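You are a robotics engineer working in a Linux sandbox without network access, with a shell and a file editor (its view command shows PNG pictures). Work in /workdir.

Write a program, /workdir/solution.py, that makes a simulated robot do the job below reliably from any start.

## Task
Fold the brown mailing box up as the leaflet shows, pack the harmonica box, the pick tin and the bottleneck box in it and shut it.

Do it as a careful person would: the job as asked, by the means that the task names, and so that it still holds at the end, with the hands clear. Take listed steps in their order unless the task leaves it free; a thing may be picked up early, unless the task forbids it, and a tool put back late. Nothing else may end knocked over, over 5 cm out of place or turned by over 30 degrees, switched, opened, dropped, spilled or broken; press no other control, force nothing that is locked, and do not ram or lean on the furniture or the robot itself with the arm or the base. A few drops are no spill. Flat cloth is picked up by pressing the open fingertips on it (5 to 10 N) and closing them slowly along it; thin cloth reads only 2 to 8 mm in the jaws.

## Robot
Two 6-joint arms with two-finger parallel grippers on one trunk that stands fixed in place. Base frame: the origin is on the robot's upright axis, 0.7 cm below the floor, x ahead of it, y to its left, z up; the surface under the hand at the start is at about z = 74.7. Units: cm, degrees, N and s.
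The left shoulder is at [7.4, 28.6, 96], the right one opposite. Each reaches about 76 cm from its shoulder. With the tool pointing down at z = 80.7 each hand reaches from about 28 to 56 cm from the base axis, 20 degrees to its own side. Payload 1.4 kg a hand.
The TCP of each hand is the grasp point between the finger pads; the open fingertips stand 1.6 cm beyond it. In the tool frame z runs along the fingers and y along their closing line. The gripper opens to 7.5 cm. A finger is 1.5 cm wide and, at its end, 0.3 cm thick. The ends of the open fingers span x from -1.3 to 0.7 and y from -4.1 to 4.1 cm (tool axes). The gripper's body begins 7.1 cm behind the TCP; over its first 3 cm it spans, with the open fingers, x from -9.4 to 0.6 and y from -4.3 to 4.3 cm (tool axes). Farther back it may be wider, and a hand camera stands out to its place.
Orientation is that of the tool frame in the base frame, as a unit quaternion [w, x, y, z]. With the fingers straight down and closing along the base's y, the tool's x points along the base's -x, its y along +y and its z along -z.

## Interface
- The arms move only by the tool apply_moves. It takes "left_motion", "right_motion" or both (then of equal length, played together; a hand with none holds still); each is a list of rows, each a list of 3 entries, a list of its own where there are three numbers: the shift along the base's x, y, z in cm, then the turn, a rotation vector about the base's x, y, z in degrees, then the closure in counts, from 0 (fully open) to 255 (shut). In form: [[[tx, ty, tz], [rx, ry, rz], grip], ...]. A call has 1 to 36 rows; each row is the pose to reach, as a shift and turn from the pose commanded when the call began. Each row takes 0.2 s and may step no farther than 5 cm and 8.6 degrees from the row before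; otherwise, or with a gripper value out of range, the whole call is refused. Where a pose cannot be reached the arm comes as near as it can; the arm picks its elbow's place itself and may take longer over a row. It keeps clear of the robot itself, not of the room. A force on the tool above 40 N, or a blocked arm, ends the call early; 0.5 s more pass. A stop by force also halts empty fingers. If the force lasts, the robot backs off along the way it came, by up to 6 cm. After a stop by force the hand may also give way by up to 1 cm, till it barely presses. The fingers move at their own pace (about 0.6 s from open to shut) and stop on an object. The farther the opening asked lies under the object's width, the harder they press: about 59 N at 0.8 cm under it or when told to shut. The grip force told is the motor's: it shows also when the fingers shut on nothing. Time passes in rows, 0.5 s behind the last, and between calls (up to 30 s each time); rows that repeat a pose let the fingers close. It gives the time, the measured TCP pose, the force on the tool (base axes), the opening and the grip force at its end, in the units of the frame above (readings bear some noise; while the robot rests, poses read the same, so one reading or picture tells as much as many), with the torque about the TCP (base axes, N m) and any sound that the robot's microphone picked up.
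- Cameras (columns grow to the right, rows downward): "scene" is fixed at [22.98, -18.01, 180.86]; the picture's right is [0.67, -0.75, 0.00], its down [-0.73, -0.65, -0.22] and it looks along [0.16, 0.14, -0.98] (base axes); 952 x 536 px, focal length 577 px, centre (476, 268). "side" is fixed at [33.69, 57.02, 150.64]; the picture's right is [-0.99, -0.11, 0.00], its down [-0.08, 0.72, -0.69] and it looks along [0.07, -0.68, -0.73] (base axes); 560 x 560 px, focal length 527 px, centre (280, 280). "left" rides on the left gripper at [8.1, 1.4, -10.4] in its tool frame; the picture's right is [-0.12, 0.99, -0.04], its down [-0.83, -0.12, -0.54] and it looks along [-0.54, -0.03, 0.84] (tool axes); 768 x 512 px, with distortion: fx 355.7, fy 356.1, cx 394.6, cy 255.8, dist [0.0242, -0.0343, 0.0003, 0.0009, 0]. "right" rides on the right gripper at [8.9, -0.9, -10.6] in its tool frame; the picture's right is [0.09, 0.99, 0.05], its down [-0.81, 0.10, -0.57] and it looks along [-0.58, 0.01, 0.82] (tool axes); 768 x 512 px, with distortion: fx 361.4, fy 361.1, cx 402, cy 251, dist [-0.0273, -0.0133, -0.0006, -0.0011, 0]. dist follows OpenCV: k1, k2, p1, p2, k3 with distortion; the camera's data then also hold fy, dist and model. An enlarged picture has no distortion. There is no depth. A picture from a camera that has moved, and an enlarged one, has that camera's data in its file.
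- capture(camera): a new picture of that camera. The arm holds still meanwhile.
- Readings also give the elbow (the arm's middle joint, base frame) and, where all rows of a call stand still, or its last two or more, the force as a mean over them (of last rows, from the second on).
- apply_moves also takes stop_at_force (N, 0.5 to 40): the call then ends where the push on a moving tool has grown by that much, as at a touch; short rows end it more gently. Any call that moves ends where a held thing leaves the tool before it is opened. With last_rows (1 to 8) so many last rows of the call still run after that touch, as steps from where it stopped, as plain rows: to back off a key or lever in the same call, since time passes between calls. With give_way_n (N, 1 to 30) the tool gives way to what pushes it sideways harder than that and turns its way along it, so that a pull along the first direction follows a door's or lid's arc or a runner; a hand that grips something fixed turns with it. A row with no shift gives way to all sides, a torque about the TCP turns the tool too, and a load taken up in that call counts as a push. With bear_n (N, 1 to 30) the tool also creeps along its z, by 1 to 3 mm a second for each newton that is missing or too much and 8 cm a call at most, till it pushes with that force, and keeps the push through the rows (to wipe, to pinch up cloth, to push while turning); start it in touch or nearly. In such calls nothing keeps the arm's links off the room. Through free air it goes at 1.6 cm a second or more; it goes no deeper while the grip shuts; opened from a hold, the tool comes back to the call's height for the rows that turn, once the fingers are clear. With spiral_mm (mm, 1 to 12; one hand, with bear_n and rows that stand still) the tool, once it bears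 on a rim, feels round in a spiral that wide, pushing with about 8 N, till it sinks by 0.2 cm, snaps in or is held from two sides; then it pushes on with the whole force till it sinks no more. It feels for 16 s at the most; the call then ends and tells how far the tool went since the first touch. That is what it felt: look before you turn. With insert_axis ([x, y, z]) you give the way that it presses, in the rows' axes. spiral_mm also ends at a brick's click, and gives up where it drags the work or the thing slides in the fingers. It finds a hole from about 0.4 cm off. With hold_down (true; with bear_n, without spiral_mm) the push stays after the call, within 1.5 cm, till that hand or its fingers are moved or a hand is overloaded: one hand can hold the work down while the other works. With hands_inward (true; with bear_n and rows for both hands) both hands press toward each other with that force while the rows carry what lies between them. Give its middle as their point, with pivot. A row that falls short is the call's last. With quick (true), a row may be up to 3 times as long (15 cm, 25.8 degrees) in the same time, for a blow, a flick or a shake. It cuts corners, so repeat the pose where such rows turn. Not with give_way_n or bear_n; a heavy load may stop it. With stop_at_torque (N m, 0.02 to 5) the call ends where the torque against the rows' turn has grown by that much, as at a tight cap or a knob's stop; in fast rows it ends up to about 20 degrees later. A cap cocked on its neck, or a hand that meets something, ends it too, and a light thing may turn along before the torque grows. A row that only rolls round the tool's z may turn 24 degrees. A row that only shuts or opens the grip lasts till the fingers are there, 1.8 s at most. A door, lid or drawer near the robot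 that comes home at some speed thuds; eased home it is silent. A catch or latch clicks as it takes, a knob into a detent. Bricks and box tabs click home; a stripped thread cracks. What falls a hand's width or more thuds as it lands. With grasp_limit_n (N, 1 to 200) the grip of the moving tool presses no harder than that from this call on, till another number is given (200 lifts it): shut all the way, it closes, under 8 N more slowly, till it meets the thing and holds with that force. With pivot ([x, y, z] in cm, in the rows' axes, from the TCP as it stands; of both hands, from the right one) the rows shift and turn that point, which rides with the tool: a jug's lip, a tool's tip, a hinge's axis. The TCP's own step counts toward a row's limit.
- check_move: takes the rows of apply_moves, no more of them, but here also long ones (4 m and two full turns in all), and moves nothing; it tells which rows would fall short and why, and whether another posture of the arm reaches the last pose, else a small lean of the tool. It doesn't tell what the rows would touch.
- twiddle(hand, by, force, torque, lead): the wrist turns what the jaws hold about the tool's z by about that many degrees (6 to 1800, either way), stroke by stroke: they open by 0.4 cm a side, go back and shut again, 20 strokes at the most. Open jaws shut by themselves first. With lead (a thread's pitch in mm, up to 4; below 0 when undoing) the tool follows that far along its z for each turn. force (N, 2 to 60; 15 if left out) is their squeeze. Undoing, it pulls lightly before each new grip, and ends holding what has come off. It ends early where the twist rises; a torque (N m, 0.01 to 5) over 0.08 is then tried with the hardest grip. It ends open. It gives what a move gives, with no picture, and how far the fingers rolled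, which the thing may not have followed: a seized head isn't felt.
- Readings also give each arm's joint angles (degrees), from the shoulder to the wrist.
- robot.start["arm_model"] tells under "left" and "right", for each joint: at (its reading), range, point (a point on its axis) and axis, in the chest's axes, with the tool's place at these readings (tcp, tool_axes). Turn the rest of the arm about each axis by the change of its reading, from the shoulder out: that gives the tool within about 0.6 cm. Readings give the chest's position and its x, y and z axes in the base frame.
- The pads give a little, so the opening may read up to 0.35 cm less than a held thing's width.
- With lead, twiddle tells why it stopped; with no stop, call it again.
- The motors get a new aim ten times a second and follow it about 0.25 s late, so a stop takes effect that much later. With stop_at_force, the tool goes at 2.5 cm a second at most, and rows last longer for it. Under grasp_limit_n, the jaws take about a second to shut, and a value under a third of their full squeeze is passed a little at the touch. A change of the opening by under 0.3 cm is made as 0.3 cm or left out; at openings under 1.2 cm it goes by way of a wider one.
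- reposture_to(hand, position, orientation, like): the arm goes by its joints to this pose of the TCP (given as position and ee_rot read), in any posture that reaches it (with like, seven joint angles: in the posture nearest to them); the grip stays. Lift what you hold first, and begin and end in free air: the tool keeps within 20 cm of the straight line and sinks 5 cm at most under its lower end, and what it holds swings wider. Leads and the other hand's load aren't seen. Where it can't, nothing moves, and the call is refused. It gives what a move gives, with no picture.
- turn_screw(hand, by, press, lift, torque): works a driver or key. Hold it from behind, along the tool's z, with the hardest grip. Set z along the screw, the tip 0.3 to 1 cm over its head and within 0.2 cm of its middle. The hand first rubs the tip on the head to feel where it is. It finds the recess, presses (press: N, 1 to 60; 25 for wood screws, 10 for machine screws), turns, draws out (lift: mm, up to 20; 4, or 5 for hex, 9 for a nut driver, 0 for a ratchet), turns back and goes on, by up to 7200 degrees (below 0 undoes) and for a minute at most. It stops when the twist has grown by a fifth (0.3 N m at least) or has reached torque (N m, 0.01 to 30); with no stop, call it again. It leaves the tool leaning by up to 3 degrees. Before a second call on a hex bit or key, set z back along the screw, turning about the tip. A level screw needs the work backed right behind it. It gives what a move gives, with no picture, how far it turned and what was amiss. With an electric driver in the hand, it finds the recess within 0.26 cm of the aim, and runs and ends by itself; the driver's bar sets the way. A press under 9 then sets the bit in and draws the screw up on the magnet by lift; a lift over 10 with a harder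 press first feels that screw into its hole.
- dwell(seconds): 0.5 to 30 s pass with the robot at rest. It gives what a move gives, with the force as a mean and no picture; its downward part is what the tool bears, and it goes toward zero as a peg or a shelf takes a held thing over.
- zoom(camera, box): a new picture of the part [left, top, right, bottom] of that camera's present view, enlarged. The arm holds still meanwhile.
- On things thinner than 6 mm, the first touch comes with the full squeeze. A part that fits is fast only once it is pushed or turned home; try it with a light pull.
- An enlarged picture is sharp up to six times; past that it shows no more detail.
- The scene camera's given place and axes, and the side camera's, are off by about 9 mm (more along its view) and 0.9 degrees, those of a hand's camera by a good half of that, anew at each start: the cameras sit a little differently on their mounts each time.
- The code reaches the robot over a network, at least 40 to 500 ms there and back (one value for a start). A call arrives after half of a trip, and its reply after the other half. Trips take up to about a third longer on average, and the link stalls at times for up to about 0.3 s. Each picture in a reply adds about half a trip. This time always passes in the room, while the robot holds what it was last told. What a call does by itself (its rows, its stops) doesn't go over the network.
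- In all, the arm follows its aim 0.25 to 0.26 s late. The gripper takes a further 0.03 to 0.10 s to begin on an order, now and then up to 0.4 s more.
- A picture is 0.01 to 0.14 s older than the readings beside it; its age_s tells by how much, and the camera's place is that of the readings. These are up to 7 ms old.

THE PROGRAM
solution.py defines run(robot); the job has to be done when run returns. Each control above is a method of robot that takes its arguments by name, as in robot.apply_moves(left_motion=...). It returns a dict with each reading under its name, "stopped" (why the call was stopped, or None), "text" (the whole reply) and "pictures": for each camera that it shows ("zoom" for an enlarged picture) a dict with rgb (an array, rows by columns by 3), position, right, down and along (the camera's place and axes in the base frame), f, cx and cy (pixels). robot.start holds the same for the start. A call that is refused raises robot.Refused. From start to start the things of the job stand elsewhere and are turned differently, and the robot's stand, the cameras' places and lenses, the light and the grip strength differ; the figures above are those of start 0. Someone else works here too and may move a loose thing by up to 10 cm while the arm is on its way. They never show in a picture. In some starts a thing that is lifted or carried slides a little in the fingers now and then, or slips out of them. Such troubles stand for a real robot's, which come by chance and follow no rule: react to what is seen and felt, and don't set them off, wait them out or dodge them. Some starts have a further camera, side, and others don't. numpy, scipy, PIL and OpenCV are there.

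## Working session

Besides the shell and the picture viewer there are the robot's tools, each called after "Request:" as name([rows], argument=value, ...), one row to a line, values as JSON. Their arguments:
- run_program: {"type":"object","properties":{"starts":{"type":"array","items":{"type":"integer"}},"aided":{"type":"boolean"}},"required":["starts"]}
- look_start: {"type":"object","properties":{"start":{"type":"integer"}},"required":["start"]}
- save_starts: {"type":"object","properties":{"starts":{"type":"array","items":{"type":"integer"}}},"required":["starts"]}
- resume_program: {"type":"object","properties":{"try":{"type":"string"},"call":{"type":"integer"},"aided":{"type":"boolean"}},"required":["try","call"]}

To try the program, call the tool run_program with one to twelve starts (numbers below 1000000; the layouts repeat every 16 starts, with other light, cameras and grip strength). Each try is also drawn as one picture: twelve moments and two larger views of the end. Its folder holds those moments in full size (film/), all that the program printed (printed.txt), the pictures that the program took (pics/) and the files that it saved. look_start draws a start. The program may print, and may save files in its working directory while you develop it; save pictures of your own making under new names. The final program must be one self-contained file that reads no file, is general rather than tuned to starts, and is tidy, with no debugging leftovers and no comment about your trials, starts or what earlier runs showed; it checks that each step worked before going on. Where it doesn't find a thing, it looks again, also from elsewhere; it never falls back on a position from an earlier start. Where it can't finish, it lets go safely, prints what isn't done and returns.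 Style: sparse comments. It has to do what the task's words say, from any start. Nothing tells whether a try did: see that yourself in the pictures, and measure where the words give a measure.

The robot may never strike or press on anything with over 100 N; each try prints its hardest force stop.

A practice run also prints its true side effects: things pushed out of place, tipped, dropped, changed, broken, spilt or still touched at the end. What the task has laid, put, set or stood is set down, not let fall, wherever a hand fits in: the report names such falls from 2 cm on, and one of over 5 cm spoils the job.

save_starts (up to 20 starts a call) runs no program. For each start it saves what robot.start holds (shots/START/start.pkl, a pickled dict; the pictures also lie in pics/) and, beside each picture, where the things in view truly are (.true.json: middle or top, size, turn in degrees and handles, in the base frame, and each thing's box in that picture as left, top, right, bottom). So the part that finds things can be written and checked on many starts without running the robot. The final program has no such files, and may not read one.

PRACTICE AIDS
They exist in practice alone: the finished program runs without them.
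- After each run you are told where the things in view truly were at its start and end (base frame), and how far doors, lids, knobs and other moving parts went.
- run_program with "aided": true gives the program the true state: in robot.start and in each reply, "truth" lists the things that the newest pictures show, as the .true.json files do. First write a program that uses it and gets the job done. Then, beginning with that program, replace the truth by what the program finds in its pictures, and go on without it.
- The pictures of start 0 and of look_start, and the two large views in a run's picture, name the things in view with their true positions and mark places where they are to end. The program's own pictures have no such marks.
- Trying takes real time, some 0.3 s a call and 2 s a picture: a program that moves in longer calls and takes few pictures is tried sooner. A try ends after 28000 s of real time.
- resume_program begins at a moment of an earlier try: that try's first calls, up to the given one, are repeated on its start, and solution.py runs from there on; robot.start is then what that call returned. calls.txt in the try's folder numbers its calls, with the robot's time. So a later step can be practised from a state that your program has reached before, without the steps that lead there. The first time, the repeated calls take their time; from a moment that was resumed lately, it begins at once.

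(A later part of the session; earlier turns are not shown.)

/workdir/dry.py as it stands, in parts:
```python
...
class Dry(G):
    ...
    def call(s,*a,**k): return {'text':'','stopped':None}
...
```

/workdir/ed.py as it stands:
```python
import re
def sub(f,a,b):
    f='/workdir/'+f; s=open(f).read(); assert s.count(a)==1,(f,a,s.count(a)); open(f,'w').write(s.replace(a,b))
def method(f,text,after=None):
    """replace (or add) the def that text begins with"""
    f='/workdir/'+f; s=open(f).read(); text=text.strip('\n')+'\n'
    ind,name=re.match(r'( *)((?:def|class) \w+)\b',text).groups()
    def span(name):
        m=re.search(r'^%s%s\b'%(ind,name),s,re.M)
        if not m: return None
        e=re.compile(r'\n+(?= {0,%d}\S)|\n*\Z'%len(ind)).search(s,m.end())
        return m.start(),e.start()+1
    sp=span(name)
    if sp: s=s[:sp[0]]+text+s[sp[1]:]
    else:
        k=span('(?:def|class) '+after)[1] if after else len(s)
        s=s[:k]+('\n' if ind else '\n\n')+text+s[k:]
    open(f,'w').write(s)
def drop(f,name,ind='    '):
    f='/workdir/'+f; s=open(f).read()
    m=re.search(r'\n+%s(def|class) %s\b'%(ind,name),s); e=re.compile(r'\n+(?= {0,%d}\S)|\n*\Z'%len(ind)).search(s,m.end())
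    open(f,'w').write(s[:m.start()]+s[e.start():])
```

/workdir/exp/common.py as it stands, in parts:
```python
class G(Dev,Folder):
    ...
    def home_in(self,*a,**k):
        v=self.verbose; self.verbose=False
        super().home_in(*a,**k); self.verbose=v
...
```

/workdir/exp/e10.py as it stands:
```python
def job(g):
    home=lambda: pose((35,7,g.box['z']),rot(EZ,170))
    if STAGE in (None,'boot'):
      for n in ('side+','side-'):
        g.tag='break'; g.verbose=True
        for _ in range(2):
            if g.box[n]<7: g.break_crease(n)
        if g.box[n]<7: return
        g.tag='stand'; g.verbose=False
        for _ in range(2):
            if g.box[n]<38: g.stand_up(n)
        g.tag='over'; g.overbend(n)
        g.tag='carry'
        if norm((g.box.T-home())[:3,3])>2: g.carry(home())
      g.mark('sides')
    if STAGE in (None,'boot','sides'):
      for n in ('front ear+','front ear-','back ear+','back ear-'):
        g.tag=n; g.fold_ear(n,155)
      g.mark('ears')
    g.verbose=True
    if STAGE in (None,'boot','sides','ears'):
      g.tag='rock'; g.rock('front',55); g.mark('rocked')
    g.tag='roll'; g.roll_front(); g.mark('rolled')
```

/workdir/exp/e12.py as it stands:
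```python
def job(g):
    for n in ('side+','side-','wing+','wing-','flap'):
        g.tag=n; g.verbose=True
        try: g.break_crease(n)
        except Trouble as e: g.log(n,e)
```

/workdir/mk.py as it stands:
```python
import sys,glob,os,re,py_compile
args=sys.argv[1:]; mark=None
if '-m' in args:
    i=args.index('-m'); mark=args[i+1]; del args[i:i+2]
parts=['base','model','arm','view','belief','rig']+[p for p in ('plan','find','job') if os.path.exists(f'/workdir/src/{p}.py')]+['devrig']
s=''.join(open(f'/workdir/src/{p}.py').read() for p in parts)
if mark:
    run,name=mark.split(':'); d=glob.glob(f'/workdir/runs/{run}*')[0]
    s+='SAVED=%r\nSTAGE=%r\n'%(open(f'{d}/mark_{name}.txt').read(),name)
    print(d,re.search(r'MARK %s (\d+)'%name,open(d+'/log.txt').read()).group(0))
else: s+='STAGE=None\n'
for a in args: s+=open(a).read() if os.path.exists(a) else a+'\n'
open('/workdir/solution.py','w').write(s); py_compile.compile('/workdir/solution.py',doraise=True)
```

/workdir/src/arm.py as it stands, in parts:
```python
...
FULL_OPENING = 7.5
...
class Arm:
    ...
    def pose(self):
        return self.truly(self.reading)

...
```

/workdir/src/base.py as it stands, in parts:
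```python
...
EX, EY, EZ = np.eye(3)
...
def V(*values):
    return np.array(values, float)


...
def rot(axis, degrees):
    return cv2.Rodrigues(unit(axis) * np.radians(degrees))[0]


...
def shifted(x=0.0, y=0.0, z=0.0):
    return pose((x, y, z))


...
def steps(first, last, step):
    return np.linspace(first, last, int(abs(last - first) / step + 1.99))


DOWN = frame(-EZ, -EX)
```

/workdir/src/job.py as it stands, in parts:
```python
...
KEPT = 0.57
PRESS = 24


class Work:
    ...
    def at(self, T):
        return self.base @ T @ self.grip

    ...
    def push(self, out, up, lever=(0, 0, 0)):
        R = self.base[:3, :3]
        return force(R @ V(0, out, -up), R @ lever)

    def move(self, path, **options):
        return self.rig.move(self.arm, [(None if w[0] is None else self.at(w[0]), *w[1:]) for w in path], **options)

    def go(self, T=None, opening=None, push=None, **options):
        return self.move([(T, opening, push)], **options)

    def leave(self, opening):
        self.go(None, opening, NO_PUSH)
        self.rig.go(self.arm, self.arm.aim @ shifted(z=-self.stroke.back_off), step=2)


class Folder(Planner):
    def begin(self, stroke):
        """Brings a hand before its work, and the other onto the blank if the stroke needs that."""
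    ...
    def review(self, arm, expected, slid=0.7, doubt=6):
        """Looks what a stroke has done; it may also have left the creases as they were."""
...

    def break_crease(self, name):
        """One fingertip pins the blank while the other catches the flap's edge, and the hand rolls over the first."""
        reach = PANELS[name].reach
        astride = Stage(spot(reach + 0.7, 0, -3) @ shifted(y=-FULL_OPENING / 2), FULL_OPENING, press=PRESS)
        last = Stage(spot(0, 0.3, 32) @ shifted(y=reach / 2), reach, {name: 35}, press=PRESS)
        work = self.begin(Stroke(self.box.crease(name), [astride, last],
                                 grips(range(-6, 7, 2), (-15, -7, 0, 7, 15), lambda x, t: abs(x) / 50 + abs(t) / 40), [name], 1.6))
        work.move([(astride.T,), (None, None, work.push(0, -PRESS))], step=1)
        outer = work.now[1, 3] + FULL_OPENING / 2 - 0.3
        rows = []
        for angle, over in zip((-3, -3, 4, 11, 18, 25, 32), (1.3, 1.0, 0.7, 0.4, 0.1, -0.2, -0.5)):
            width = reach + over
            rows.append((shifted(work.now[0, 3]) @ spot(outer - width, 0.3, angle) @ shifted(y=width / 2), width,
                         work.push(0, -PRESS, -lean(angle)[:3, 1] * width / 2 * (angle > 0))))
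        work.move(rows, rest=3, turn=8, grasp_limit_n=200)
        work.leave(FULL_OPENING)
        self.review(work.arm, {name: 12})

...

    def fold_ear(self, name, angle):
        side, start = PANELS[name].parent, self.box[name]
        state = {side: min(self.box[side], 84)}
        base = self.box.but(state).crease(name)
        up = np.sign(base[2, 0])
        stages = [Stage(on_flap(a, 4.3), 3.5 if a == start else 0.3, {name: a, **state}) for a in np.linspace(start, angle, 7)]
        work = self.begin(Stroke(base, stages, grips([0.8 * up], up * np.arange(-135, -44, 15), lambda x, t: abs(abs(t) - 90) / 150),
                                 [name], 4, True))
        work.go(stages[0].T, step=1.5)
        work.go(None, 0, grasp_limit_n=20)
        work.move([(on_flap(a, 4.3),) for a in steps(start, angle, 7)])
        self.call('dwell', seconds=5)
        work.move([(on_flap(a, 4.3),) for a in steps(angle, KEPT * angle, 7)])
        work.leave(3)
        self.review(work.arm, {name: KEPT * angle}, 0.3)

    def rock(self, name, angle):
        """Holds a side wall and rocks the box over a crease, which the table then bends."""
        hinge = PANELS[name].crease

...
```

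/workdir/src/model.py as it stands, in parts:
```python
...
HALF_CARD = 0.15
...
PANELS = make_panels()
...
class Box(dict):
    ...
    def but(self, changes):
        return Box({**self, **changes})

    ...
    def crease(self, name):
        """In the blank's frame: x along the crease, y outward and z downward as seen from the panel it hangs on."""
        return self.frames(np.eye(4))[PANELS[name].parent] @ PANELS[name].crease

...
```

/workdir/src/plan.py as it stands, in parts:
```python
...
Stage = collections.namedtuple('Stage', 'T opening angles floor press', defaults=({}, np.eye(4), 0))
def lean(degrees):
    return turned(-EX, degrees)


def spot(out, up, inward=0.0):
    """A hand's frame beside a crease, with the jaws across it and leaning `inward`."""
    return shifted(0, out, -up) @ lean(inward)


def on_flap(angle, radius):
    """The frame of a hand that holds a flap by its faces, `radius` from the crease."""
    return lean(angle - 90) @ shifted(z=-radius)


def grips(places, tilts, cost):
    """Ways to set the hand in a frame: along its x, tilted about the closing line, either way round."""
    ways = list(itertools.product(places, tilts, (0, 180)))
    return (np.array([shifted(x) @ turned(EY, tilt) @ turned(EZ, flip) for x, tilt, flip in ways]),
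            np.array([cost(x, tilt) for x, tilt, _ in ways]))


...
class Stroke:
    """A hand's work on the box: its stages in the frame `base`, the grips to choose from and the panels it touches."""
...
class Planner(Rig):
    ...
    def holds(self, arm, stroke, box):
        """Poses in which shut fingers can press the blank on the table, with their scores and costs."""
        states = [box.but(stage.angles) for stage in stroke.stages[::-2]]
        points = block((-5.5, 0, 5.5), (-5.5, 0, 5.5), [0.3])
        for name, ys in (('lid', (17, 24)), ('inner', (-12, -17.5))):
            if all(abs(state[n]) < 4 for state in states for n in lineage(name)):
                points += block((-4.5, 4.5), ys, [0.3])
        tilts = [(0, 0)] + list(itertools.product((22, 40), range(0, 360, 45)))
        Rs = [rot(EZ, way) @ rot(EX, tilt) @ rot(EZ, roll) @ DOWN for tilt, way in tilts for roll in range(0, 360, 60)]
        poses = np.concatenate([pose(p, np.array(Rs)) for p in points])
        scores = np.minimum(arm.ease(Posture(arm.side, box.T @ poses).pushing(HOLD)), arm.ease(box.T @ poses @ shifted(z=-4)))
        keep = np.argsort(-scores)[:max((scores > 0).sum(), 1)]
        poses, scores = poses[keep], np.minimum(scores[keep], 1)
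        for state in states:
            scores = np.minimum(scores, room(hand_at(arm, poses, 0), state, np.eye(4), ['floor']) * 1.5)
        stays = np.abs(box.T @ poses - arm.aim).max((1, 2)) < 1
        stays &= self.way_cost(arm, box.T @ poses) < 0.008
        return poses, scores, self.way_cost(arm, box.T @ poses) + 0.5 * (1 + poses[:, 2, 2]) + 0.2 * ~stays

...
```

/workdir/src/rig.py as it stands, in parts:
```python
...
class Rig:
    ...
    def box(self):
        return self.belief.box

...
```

Request:
resume_program(try="034_start7", call=25, aided=true)

```text
start 7: the program ran to its end; ended at 75 s after 31 calls; force stops 0; side effects: wj box is still touched; picture: runs/037_start7/film.png
truly, at the start (base frame, cm): brown mailing box middle [36.7, 19.4, 73.7], turned 170.0 degrees; harmonica box middle [66.9, 11.5, 75.8], turned 157.0 degrees; brown mailing box inside top [36.7, 19.2, 73.9], turned 170.0 degrees; pick tin middle [66.4, 4.9, 75.6], turned 166.0 degrees; bottleneck box middle [61.2, -2.2, 76.0], turned 83.0 degrees; teal band t-shirt middle [32.4, -41.2, 76.7], its own corners (two of the hem, then the upper outer ends) [[24.5, -41.4, 73.7], [31.7, -40.8, 73.7], [37.0, -51.3, 73.7], [27.2, -33.4, 73.7]], the middle of its top edge [40.7, -43.8, 74.1], 20% lying open; brown mailing box right side middle [25.6, 21.2, 73.7], turned to 0.0 degrees (shut 90.0, open 0.0); brown mailing box front wall middle [38.7, 30.9, 73.7], turned to -0.0 degrees (shut 90.0, open 0.0); brown mailing box right front ear middle [27.6, 32.8, 73.7], turned to -0.0 degrees (shut 90.0, open 0.0); brown mailing box wall top middle [39.1, 33.8, 73.7], turned to -0.0 degrees (shut 90.0, open 0.0); brown mailing box inner wall middle [39.6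, 36.6, 73.7], turned to 0.0 degrees (shut 90.0, open 0.0); brown mailing box back wall middle [34.7, 7.8, 73.7], turned to -0.0 degrees (shut 90.0, open 0.0); brown mailing box right back ear middle [23.7, 9.7, 73.7], turned to 0.0 degrees (shut 90.0, open 0.0); brown mailing box left side middle [47.8, 17.5, 73.7], turned to 0.0 degrees (shut 90.0, open 0.0); brown mailing box left front ear middle [49.7, 29.1, 73.7], turned to -0.0 degrees (shut 90.0, open 0.0); brown mailing box left back ear middle [45.8, 6.0, 73.7], turned to 0.0 degrees (shut 90.0, open 0.0)
truly, at the end (base frame, cm): brown mailing box middle [36.5, 19.3, 73.7], turned 171.0 degrees; harmonica box middle [66.9, 11.5, 75.8], turned 157.0 degrees; brown mailing box inside top [36.5, 19.2, 73.9], turned 171.0 degrees; pick tin middle [66.4, 4.9, 75.6], turned 166.0 degrees; bottleneck box middle [61.2, -2.2, 76.0], turned 83.0 degrees; brown mailing box left side middle [47.6, 17.5, 73.7], turned to 0.2 degrees (shut 90.0, open 0.0); brown mailing box left back ear middle [45.6, 6.0, 73.7], turned to 0.0 degrees (shut 90.0, open 0.0); brown mailing box left front ear middle [49.5, 29.1, 73.7], turned to 0.0 degrees (shut 90.0, open 0.0); brown mailing box back wall middle [34.6, 7.8, 73.7], turned to 0.0 degrees (shut 90.0, open 0.0); brown mailing box front wall middle [38.4, 30.9, 73.7], turned to 0.0 degrees (shut 90.0, open 0.0); brown mailing box wall top middle [38.9, 33.7, 73.7], turned to -0.0 degrees (shut 90.0, open 0.0); brown mailing box inner wall middle [39.4, 36.6, 73.7], turned to -0.0 degrees (shut 90.0, open 0.0); brown mailing box right side middle [25.4, 21.2, 73.7], turned to 0.0 degrees (shut 90.0, open 0.0); order board middle [63.9, 5.5, 74.0], turned -27.0 degrees; brown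 mailing box left lid wing middle [42.7, -5.3, 73.7], turned to 0.0 degrees (shut 90.0, open 0.0); brown mailing box right back ear middle [23.5, 9.6, 73.7], turned to 0.0 degrees (shut 90.0, open 0.0)
truly, parts that move: brown mailing box right side turns from 90 (shut) to 0 (open) degrees: 0 at the start, 0 to 0 on the way, 0 at the end; brown mailing box front wall turns from 90 (shut) to 0 (open) degrees: -0 at the start, -0 to -0 on the way, 0 at the end; brown mailing box right front ear turns from 90 (shut) to 0 (open) degrees: -0 at the start, -0 to -0 on the way, 0 at the end; brown mailing box wall top turns from 90 (shut) to 0 (open) degrees: -0 at the start, -0 to -0 on the way, -0 at the end; brown mailing box inner wall turns from 90 (shut) to 0 (open) degrees: 0 at the start, 0 to 0 on the way, -0 at the end; brown mailing box back wall turns from 90 (shut) to 0 (open) degrees: -0 at the start, -0 to -0 on the way, 0 at the end; brown mailing box right back ear turns from 90 (shut) to 0 (open) degrees: 0 at the start, 0 to 0 on the way, 0 at the end; brown mailing box left side turns from 90 (shut) to 0 (open) degrees: 0 at the start, 0 to 14 on the way, 0.2 at the end
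```

```bash
cd /workdir && ./lg; python3 tools.py -n 'n>28' -c 5 -H 300
```

```text
runs/037_start7
  choose 1.00 left x0 t0  0.0s
press S=0.0 dx 0.0 w 7.45 gf 0 in [-1.99  0.13] out [5.44 0.6 ] roll -3.6 F [ -2.  -1. -22.] M -0.78
-3 6.9 S=0.0 dx 0.0 w 6.94 gf 0 in [-1.5   0.29] out [5.43 0.6 ] roll -2.5 F [  1.   0. -20.] M -0.07
-3 6.4 S=0.0 dx 0.2 w 6.43 gf 0 in [-1.24  0.32] out [5.18 0.63] roll -2.8 F [  2.  -6. -23.] M -0.63
-3 6.1 S=0.1 dx 0.2 w 6.13 gf 2 in [-0.96  0.32] out [5.16 0.62] roll -2.8 F [  1.  -1. -20.] M -0.19
0 6.1 S=2.8 dx 0.2 w 6.13 gf 2 in [-0.96  0.27] out [5.17 0.3 ] roll -0.2 F [ -1.   3. -21.] M 0.82
4 5.8 S=7.2 dx 0.2 w 6.08 gf 13 in [-0.95  0.27] out [ 5.11 -0.1 ] roll 3.4 F [ -0.   3. -22.] M 0.93
11 5.5 S=14.0 dx 0.1 w 5.62 gf 7 in [-0.88  0.34] out [ 4.66 -0.64] roll 10.0 F [ -2.   5. -19.] M 0.83
18 5.2 S=0.2 dx -0.1 w 5.16 gf 0 in [-0.66  0.32] out [ 4.29 -1.15] roll 16.5 F [ -1.   2. -21.] M 0.52
25 4.9 S=0.2 dx -0.1 w 4.78 gf 0 in [-0.64  0.28] out [ 3.77 -1.57] roll 22.7 F [ -1.   3. -23.] M 0.48
/workdir/runs/037_start7 9
```

View /workdir/tmp/v.png

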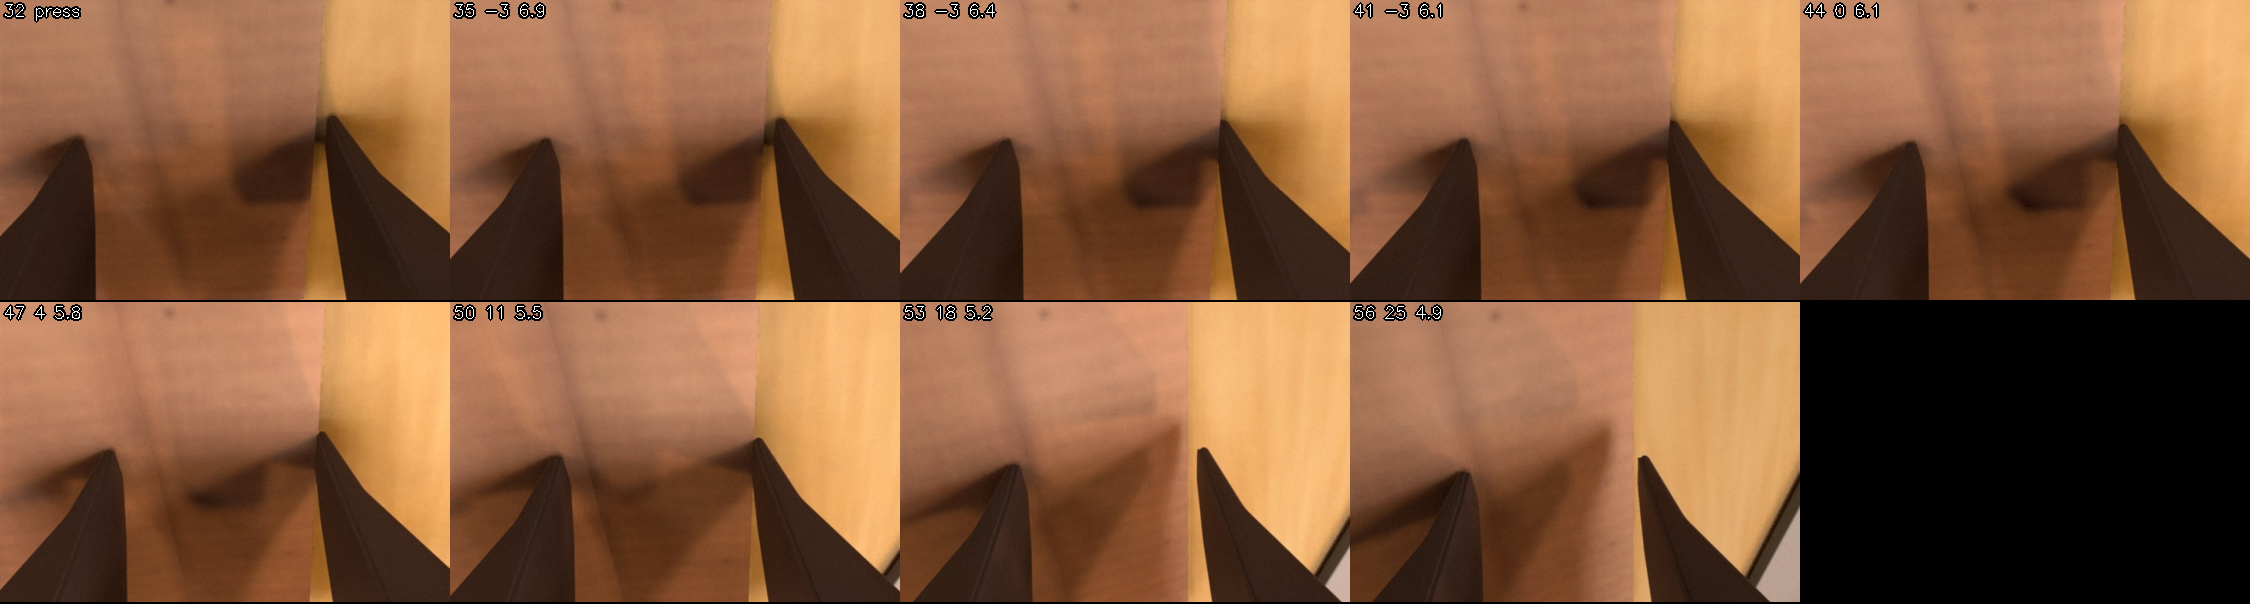

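```bash
cd /workdir && python3 - <<'E'
from ed import *
method('src/job.py','''
    def break_crease(self, name):
        """One fingertip pins the blank while the other catches the flap's edge, and the hand rolls over the first."""
        def rolled(angle, width):
            return spot(reach - width, 0.3, angle) @ shifted(y=width / 2 - angle / 120)
        reach = PANELS[name].reach
        astride = Stage(spot(reach + 0.7, 0, -3) @ shifted(y=-FULL_OPENING / 2), FULL_OPENING, press=PRESS)
        work = self.begin(Stroke(self.box.crease(name), [astride, Stage(rolled(32, 6), 6, {name: 38}, press=PRESS)],
                                 grips(range(-6, 7, 2), (-15, -7, 0, 7, 15), lambda x, t: abs(x) / 50 + abs(t) / 40), [name], 1.6))
        work.move([(astride.T,), (None, None, work.push(0, -PRESS))], step=1)
        work.go(shifted(y=0.2) @ astride.T, reach - 1, rest=1, grasp_limit_n=14)
        width = work.arm.opening
        here = shifted(*(work.now - rolled(0, width))[:2, 3])
        work.move([(here @ rolled(a, width), None, work.push(0, -PRESS, -lean(a)[:3, 1] * width / 2)) for a in steps(0, 34, 6)], rest=3)
        work.leave(FULL_OPENING)
        self.review(work.arm, {name: 12})
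''')
sub('src/job.py',"PRESS = 24\n","PRESS = 26\n")
E
python3 mk.py -m 034:boot exp/common.py exp/e12.py
```

```text
/workdir/runs/034_start7 MARK boot 25
```

Request:
resume_program(try="034_start7", call=25, aided=true)

```text
start 7: the program ran to its end; ended at 145 s after 57 calls; force stops 0; side effects: none; picture: runs/038_start7/film.png
truly, at the start (base frame, cm): brown mailing box middle [36.7, 19.4, 73.7], turned 170.0 degrees; harmonica box middle [66.9, 11.5, 75.8], turned 157.0 degrees; brown mailing box inside top [36.7, 19.2, 73.9], turned 170.0 degrees; pick tin middle [66.4, 4.9, 75.6], turned 166.0 degrees; bottleneck box middle [61.2, -2.2, 76.0], turned 83.0 degrees; teal band t-shirt middle [32.4, -41.2, 76.7], its own corners (two of the hem, then the upper outer ends) [[24.5, -41.4, 73.7], [31.7, -40.8, 73.7], [37.0, -51.3, 73.7], [27.2, -33.4, 73.7]], the middle of its top edge [40.7, -43.8, 74.1], 20% lying open; brown mailing box right side middle [25.6, 21.2, 73.7], turned to 0.0 degrees (shut 90.0, open 0.0); brown mailing box front wall middle [38.7, 30.9, 73.7], turned to -0.0 degrees (shut 90.0, open 0.0); brown mailing box right front ear middle [27.6, 32.8, 73.7], turned to -0.0 degrees (shut 90.0, open 0.0); brown mailing box wall top middle [39.1, 33.8, 73.7], turned to -0.0 degrees (shut 90.0, open 0.0); brown mailing box inner wall middle [39.6, 36.6, 73.7], turned to 0.0 degrees (shut 90.0, open 0.0); brown mailing box back wall middle [34.7, 7.8, 73.7], turned to -0.0 degrees (shut 90.0, open 0.0); brown mailing box right back ear middle [23.7, 9.7, 73.7], turned to 0.0 degrees (shut 90.0, open 0.0); brown mailing box left side middle [47.8, 17.5, 73.7], turned to 0.0 degrees (shut 90.0, open 0.0);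 brown mailing box left front ear middle [49.7, 29.1, 73.7], turned to -0.0 degrees (shut 90.0, open 0.0); brown mailing box left back ear middle [45.8, 6.0, 73.7], turned to 0.0 degrees (shut 90.0, open 0.0)
truly, at the end (base frame, cm): brown mailing box middle [36.9, 19.6, 73.7], turned 170.0 degrees; harmonica box middle [66.9, 11.5, 75.8], turned 157.0 degrees; brown mailing box inside top [36.9, 19.4, 73.9], turned 170.0 degrees; pick tin middle [66.4, 4.9, 75.6], turned 166.0 degrees; bottleneck box middle [61.2, -2.2, 76.0], turned 83.0 degrees; brown mailing box lid flap middle [31.1, -13.4, 74.5], turned to 22.9 degrees (shut 90.0, open 0.0); brown mailing box lid middle [32.9, -3.0, 73.7], turned to 0.0 degrees (shut 90.0, open 0.0); brown mailing box left lid wing middle [42.9, -5.1, 73.8], turned to 1.7 degrees (shut 90.0, open 0.0); brown mailing box right lid wing middle [22.8, -1.5, 73.7], turned to 0.1 degrees (shut 90.0, open 0.0); brown mailing box back wall middle [34.9, 8.0, 73.7], turned to -0.0 degrees (shut 90.0, open 0.0); brown mailing box left back ear middle [45.8, 6.1, 74.4], turned to 0.0 degrees (shut 90.0, open 0.0); brown mailing box right back ear middle [24.0, 10.0, 74.4], turned to 0.0 degrees (shut 90.0, open 0.0); teal band t-shirt middle [32.4, -41.2, 76.7], its own corners (two of the hem, then the upper outer ends) [[24.5, -41.4, 73.7], [31.7, -40.8, 73.7], [37.0, -51.3, 73.7], [27.2, -33.4, 73.7]], the middle of its top edge [40.7, -43.8, 74.1], 20% lying open; brown mailing box left side middle [47.9, 17.6, 74.4], turned to 14.3 degrees (shut 90.0, open 0.0); brown mailing box right side middle [26.0, 21.5, 74.4], turned to 14.6 degrees (shut 90.0, open 0.0); brown mailing box right front ear middle [28.0, 33.1, 74.4], turned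 to 0.0 degrees (shut 90.0, open 0.0)
truly, parts that move: brown mailing box right side turns from 90 (shut) to 0 (open) degrees: 0 at the start, 0 to 36.6 on the way, 14.6 at the end; brown mailing box front wall turns from 90 (shut) to 0 (open) degrees: -0 at the start, -0 to 0.1 on the way, 0 at the end; brown mailing box right front ear turns from 90 (shut) to 0 (open) degrees: -0 at the start, -0 to -0 on the way, 0 at the end; brown mailing box wall top turns from 90 (shut) to 0 (open) degrees: -0 at the start, -0 to -0 on the way, -0 at the end; brown mailing box inner wall turns from 90 (shut) to 0 (open) degrees: 0 at the start, 0 to 0 on the way, -0 at the end; brown mailing box back wall turns from 90 (shut) to 0 (open) degrees: -0 at the start, -0 to -0 on the way, -0 at the end; brown mailing box right back ear turns from 90 (shut) to 0 (open) degrees: 0 at the start, 0 to 0 on the way, 0 at the end; brown mailing box left side turns from 90 (shut) to 0 (open) degrees: 0 at the start, 0 to 14.3 on the way, 14.3 at the end
```

```bash
cd /workdir && ./lg
```

```text
runs/038_start7
  choose 0.81 left x-6 t15  0.0s
[29] side+ :   | L[11.0 -6.5 -0.0] F[0 0 23] w7.5
[30] side+ :   | L[11.0 -6.6 -0.0] F[1 -1 25] w6.7
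[31] side+ :  S+=37 | L[10.9 -6.6 1.7] F[3 2 22] w4.8
[32] side+ :  S+=15 | L[11.2 -6.3 2.6] F[-1 -1 0] w7.5
[33] side+ :  S+=15 | L[9.4 -7.0 3.2] F[-0 -0 -1] w7.5
[36] side+ R sup: box 36.9 19.2 170 (+0.0 +0.1 +0.0 -1) S+=15 | L[9.8 -6.8 3.3] F[-0 -0 -1] w7.5
  choose 1.00 left x0 t0  0.0s
[40] side- :  S+=15 | L[-10.4 -0.2 -0.3] F[1 -0 25] w7.5
[41] side- :  S+=15 | L[-10.9 -0.2 -0.2] F[2 0 24] w6.4
[42] side- :  S-=14 S+=15 | L[-9.7 -0.3 1.1] F[-6 1 17] w4.0
[43] side- :  S-=14 S+=15 | L[-11.0 -0.2 2.5] F[-1 -0 -2] w7.5
[44] side- :  S-=14 S+=15 | L[-9.4 -0.2 3.2] F[-2 0 -4] w7.5
[47] side- R sup: box 37.1 19.2 170 (-0.1 +0.1 +0.0 -1) S-=14 S+=15 | L[-9.3 -0.1 3.2] F[-2 0 -4] w7.5
  choose 0.02 right x-6 t0  0.0s
[49] wing+ :  S-=14 S+=15 | R[9.5 18.2 2.3] F[-0 -1 1] w7.5
[52] wing+ :  S-=14 S+=15 | R[9.8 18.5 -0.0] F[-0 -1 22] w7.5
[53] wing+ :  S-=14 S+=15 | R[9.8 18.5 -0.0] F[2 1 25] w6.5
[54] wing+ :  S-=14 S+=15 | R[7.9 18.8 0.9] F[-0 -0 23] w3.4
[55] wing+ :  S-=14 S+=15 | R[9.5 18.6 2.4] F[-5 -7 -2] w7.5
[56] wing+ :  S-=14 S+=15 | R[8.4 18.5 3.2] F[1 1 -1] w7.5
[59] wing+ R sup: box 36.6 19.3 169 (-0.0 +0.1 +0.0 -0) S-=14 S+=15 | R[7.9 18.5 3.4] F[1 1 -1] w7.5
  choose 1.00 right x0 t0  0.0s
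[64] wing- :  S-=14 S+=15 | R[-9.4 24.4 -0.2] F[2 1 25] w7.5
[65] wing- :  S-=14 S+=15 | R[-9.6 24.4 -0.2] F[2 2 23] w6.6
[66] wing- :  S-=14 S+=15 W-=2 | R[-7.8 24.4 0.9] F[-0 -3 21] w3.2
[67] wing- :  S-=14 S+=15 W-=2 | R[-9.4 24.3 2.5] F[-1 0 1] w7.5
[68] wing- :  S-=14 S+=15 W-=2 | R[-8.2 24.6 3.4] F[-1 -3 -2] w7.5
[71] wing- R sup: box 36.9 19.2 170 (-0.0 +0.1 +0.0 -1) S-=14 S+=15 W-=2 | R[-7.8 24.6 3.4] F[-1 -3 -2] w7.5
  choose 1.00 right x2 t0  0.0s
[75] flap :  S-=14 S+=15 W-=2 | R[-2.0 33.2 -0.1] F[-0 -1 22] w7.5
[76] flap :  S-=14 S+=15 W-=2 | R[-2.0 33.2 -0.1] F[1 1 22] w6.5
[77] flap :  S-=14 S+=15 W-=2 FL=47 | R[-1.8 32.6 1.6] F[1 2 23] w4.9
[78] flap :  S-=14 S+=15 W-=2 FL=23 | R[-1.9 33.6 2.6] F[-3 -1 -1] w7.5
[79] flap :  S-=14 S+=15 W-=2 FL=23 | R[-2.0 31.7 3.2] F[3 5 0] w7.5
[82] flap R sup: box 36.9 19.6 170 (-0.0 +0.0 +0.0 -0) S-=14 S+=15 W-=2 FL=23 | R[-2.0 32.1 3.2] F[3 5 0] w7.5
```

```bash
cd /workdir && python3 - <<'E'
from ed import *
sub('src/job.py',"""        astride = Stage(spot(reach + 0.7, 0, -3) @ shifted(y=-FULL_OPENING / 2), FULL_OPENING, press=PRESS)""","""        astride = Stage(spot(reach / 2 - 0.4, HALF_CARD, -3), reach + 2.2, press=PRESS)""")
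sub('exp/e10.py',"g.tag='break'; g.verbose=True","g.tag='break'")
E
python3 mk.py -m 034:boot exp/common.py exp/e10.py; ./py dry.py 7
```

```text
/workdir/runs/034_start7 MARK boot 25
== 7
  choose 0.81 left x-6 t15  0.0s
  choose 0.91 left x-6 t0  0.0s
  choose 0.27 right x6 t-30  0.0s
  choose 0.27 right x6 t-30  0.0s
  choose 1.00 left x-6 t10  0.0s
  choose 1.00 left x-6 t10  0.0s
  choose 1.00 left x4 t0  0.0s
  choose 1.00 left x4 t0  0.0s
  choose 0.98 left x4 t0  0.0s
  choose 0.98 left x4 t0  0.0s
MARK sides t=101
  choose 0.99 left x1 t-90 (array([-4.5, 24. ]), array([ 0.,  0., -1.])) 0.1s
  choose 0.99 left x-1 t60 (array([-4.5, 24. ]), array([ 0.,  0., -1.])) 0.1s
  choose 0.00 None  0.0s
TROUBLE back ear+ no hand reaches
```

```bash
cd /workdir && python3 - <<'E'
from ed import *
method('src/job.py','''
    def fold_ear(self, name, angle):
        """Shut fingers push an ear round, well past where it is to stay."""
        side, start = PANELS[name].parent, self.box[name]
        base = self.box.but({side: min(self.box[side], 84)}).crease(name)
        height = 0.7 * np.sign(base[2, 0])

        def stage(a, behind=0.8):
            return Stage(pose((base @ on_flap(a, 3.3) @ V(height, behind, 0, 1))[:3]), 0, {name: a})
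        stages = [stage(start, 2)] + [stage(a) for a in steps(start + 10, angle, 15)]
        work = self.begin(Stroke(np.eye(4), stages[:1] + stages[:0:-3][::-1], POKES, [name, side], 3, True))
        work.move([(s.T,) for s in stages], step=1.5)
        self.home_in(work.arm, work.at(stages[-1].T), tries=1)
        self.call('dwell', seconds=4)
        work.move([(stage(a)
                    .T,) for a in steps(angle, KEPT * angle - 5, 20)])
        work.leave(0)
        self.review(work.arm, {name: KEPT * angle}, 0.3)
'''.replace("stage(a)\n                    .T","stage(a).T"))
method('src/plan.py','''
def pokes():
    """Ways to point shut fingers at a spot from above."""
    tilts = [(0, 0)] + list(itertools.product((20, 38), range(0, 360, 45)))
    Rs = np.array([rot(EZ, way) @ rot(EX, tilt) @ rot(EZ, roll) @ DOWN for tilt, way in tilts for roll in range(0, 360, 45)])
    return pose(R=Rs), 1 + Rs[:, 2, 2]
''','grips')
sub('src/job.py','POKES','pokes()')
sub('src/plan.py','''        tilts = [(0, 0)] + list(itertools.product((22, 40), range(0, 360, 45)))
        Rs = [rot(EZ, way) @ rot(EX, tilt) @ rot(EZ, roll) @ DOWN for tilt, way in tilts for roll in range(0, 360, 60)]
        poses = np.concatenate([pose(p, np.array(Rs)) for p in points])
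''','''        poses = np.concatenate(np.array([pose(p) for p in points])[:, None] @ pokes()[0])
''')
sub('exp/e10.py','g.fold_ear(n,155)','g.fold_ear(n,140)')
sub('exp/e10.py',"(35,7,g.box['z']),rot(EZ,170)","(37,6,g.box['z']),rot(EZ,175)")
E
python3 mk.py -m 034:boot exp/common.py exp/e10.py; ./py dry.py 7
```

```text
/workdir/runs/034_start7 MARK boot 25
== 7
  choose 0.81 left x-6 t15  0.0s
  choose 0.91 left x-6 t0  0.0s
  choose 0.27 right x6 t-30  0.0s
  choose 0.27 right x6 t-30  0.0s
  choose 1.00 left x-3 t0  0.0s
  choose 1.00 left x-3 t0  0.0s
  choose 1.00 left x6 t0  0.0s
  choose 1.00 left x6 t0  0.0s
  choose 1.00 left x4 t0  0.0s
  choose 1.00 left x4 t0  0.0s
MARK sides t=104
  choose 1.00 left x0 t180 (array([-4.5, 24. ]), array([ 0.,  0., -1.])) 0.4s
  choose 1.00 left x0 t180 (array([-4.5, 24. ]), array([ 0.,  0., -1.])) 0.3s
  choose 1.00 right x0 t166 (array([  4.5, -17.5]), array([ 0.,  0., -1.])) 0.3s
  choose 1.00 right x0 t180 (array([  4.5, -17.5]), array([ 0.,  0., -1.])) 0.3s
MARK ears t=153
  choose 1.00 left x-3 t9  0.0s
  choose 1.00 left x3 t-9  0.0s
  choose 1.00 left x-3 t9  0.0s
MARK rocked t=174
  choose 1.00 left x2 t0 (array([-4.5, 24. ]), array([ 0.,  0., -1.])) 0.2s
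MARK rolled t=206
```

Request:
resume_program(try="034_start7", call=25, aided=true)

```text
start 7: the program ran to its end; ended at 345 s after 165 calls; force stops 1, the hardest at 40 N; side effects: none; picture: runs/039_start7/film.png
truly, at the start (base frame, cm): brown mailing box middle [36.7, 19.4, 73.7], turned 170.0 degrees; harmonica box middle [66.9, 11.5, 75.8], turned 157.0 degrees; brown mailing box inside top [36.7, 19.2, 73.9], turned 170.0 degrees; pick tin middle [66.4, 4.9, 75.6], turned 166.0 degrees; bottleneck box middle [61.2, -2.2, 76.0], turned 83.0 degrees; teal band t-shirt middle [32.4, -41.2, 76.7], its own corners (two of the hem, then the upper outer ends) [[24.5, -41.4, 73.7], [31.7, -40.8, 73.7], [37.0, -51.3, 73.7], [27.2, -33.4, 73.7]], the middle of its top edge [40.7, -43.8, 74.1], 20% lying open; brown mailing box right side middle [25.6, 21.2, 73.7], turned to 0.0 degrees (shut 90.0, open 0.0); brown mailing box front wall middle [38.7, 30.9, 73.7], turned to -0.0 degrees (shut 90.0, open 0.0); brown mailing box right front ear middle [27.6, 32.8, 73.7], turned to -0.0 degrees (shut 90.0, open 0.0); brown mailing box wall top middle [39.1, 33.8, 73.7], turned to -0.0 degrees (shut 90.0, open 0.0); brown mailing box inner wall middle [39.6, 36.6, 73.7], turned to 0.0 degrees (shut 90.0, open 0.0); brown mailing box back wall middle [34.7, 7.8, 73.7], turned to -0.0 degrees (shut 90.0, open 0.0); brown mailing box right back ear middle [23.7, 9.7, 73.7], turned to 0.0 degrees (shut 90.0, open 0.0); brown mailing box left side middle [47.8, 17.5, 73.7], turned to 0.0 degrees (shut 90.0, open 0.0); brown mailing box left front ear middle [49.7, 29.1, 73.7], turned to -0.0 degrees (shut 90.0, open 0.0); brown mailing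 box left back ear middle [45.8, 6.0, 73.7], turned to 0.0 degrees (shut 90.0, open 0.0)
truly, at the end (base frame, cm): brown mailing box middle [32.3, 4.8, 73.7], turned -177.0 degrees; harmonica box middle [66.9, 11.5, 75.8], turned 157.0 degrees; brown mailing box inside top [32.3, 4.6, 73.9], turned -177.0 degrees; pick tin middle [66.4, 4.9, 75.6], turned 166.0 degrees; bottleneck box middle [61.2, -2.2, 76.0], turned 83.0 degrees; brown mailing box left side middle [41.1, 5.2, 76.3], turned to 85.7 degrees (shut 90.0, open 0.0); brown mailing box left back ear middle [40.7, -6.4, 76.3], turned to 18.6 degrees (shut 90.0, open 0.0); brown mailing box left front ear middle [40.2, 16.9, 76.3], turned to 6.9 degrees (shut 90.0, open 0.0); brown mailing box back wall middle [32.8, -7.0, 73.7], turned to -0.1 degrees (shut 90.0, open 0.0); brown mailing box front wall middle [31.7, 16.5, 73.7], turned to 0.1 degrees (shut 90.0, open 0.0); brown mailing box right side middle [22.5, 4.3, 76.0], turned to 63.0 degrees (shut 90.0, open 0.0); brown mailing box wall top middle [31.6, 19.4, 73.7], turned to 1.1 degrees (shut 90.0, open 0.0); brown mailing box right back ear middle [23.0, -7.4, 76.0], turned to -0.5 degrees (shut 90.0, open 0.0); brown mailing box inner wall middle [31.5, 22.2, 73.8], turned to 1.2 degrees (shut 90.0, open 0.0); brown mailing box left lid wing middle [43.6, -18.0, 73.7], turned to 0.2 degrees (shut 90.0, open 0.0); brown mailing box right front ear middle [21.9, 16.0, 76.0], turned to -1.2 degrees (shut 90.0, open 0.0)
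truly, parts that move: brown mailing box right side turns from 90 (shut) to 0 (open) degrees: 0 at the start, 0 to 134.5 on the way, 63 at the end; brown mailing box front wall turns from 90 (shut) to 0 (open) degrees: -0 at the start, -0.2 to 1.8 on the way, 0.1 at the end; brown mailing box right front ear turns from 90 (shut) to 0 (open) degrees: -0 at the start, -2.2 to -0 on the way, -1.2 at the end; brown mailing box wall top turns from 90 (shut) to 0 (open) degrees: -0 at the start, -0.2 to 11.1 on the way, 1.1 at the end; brown mailing box inner wall turns from 90 (shut) to 0 (open) degrees: 0 at the start, 0 to 11.8 on the way, 1.2 at the end; brown mailing box back wall turns from 90 (shut) to 0 (open) degrees: -0 at the start, -2.2 to 3.3 on the way, -0.1 at the end; brown mailing box right back ear turns from 90 (shut) to 0 (open) degrees: 0 at the start, -2 to 0 on the way, -0.5 at the end; brown mailing box left side turns from 90 (shut) to 0 (open) degrees: 0 at the start, 0 to 144.4 on the way, 85.7 at the end
```

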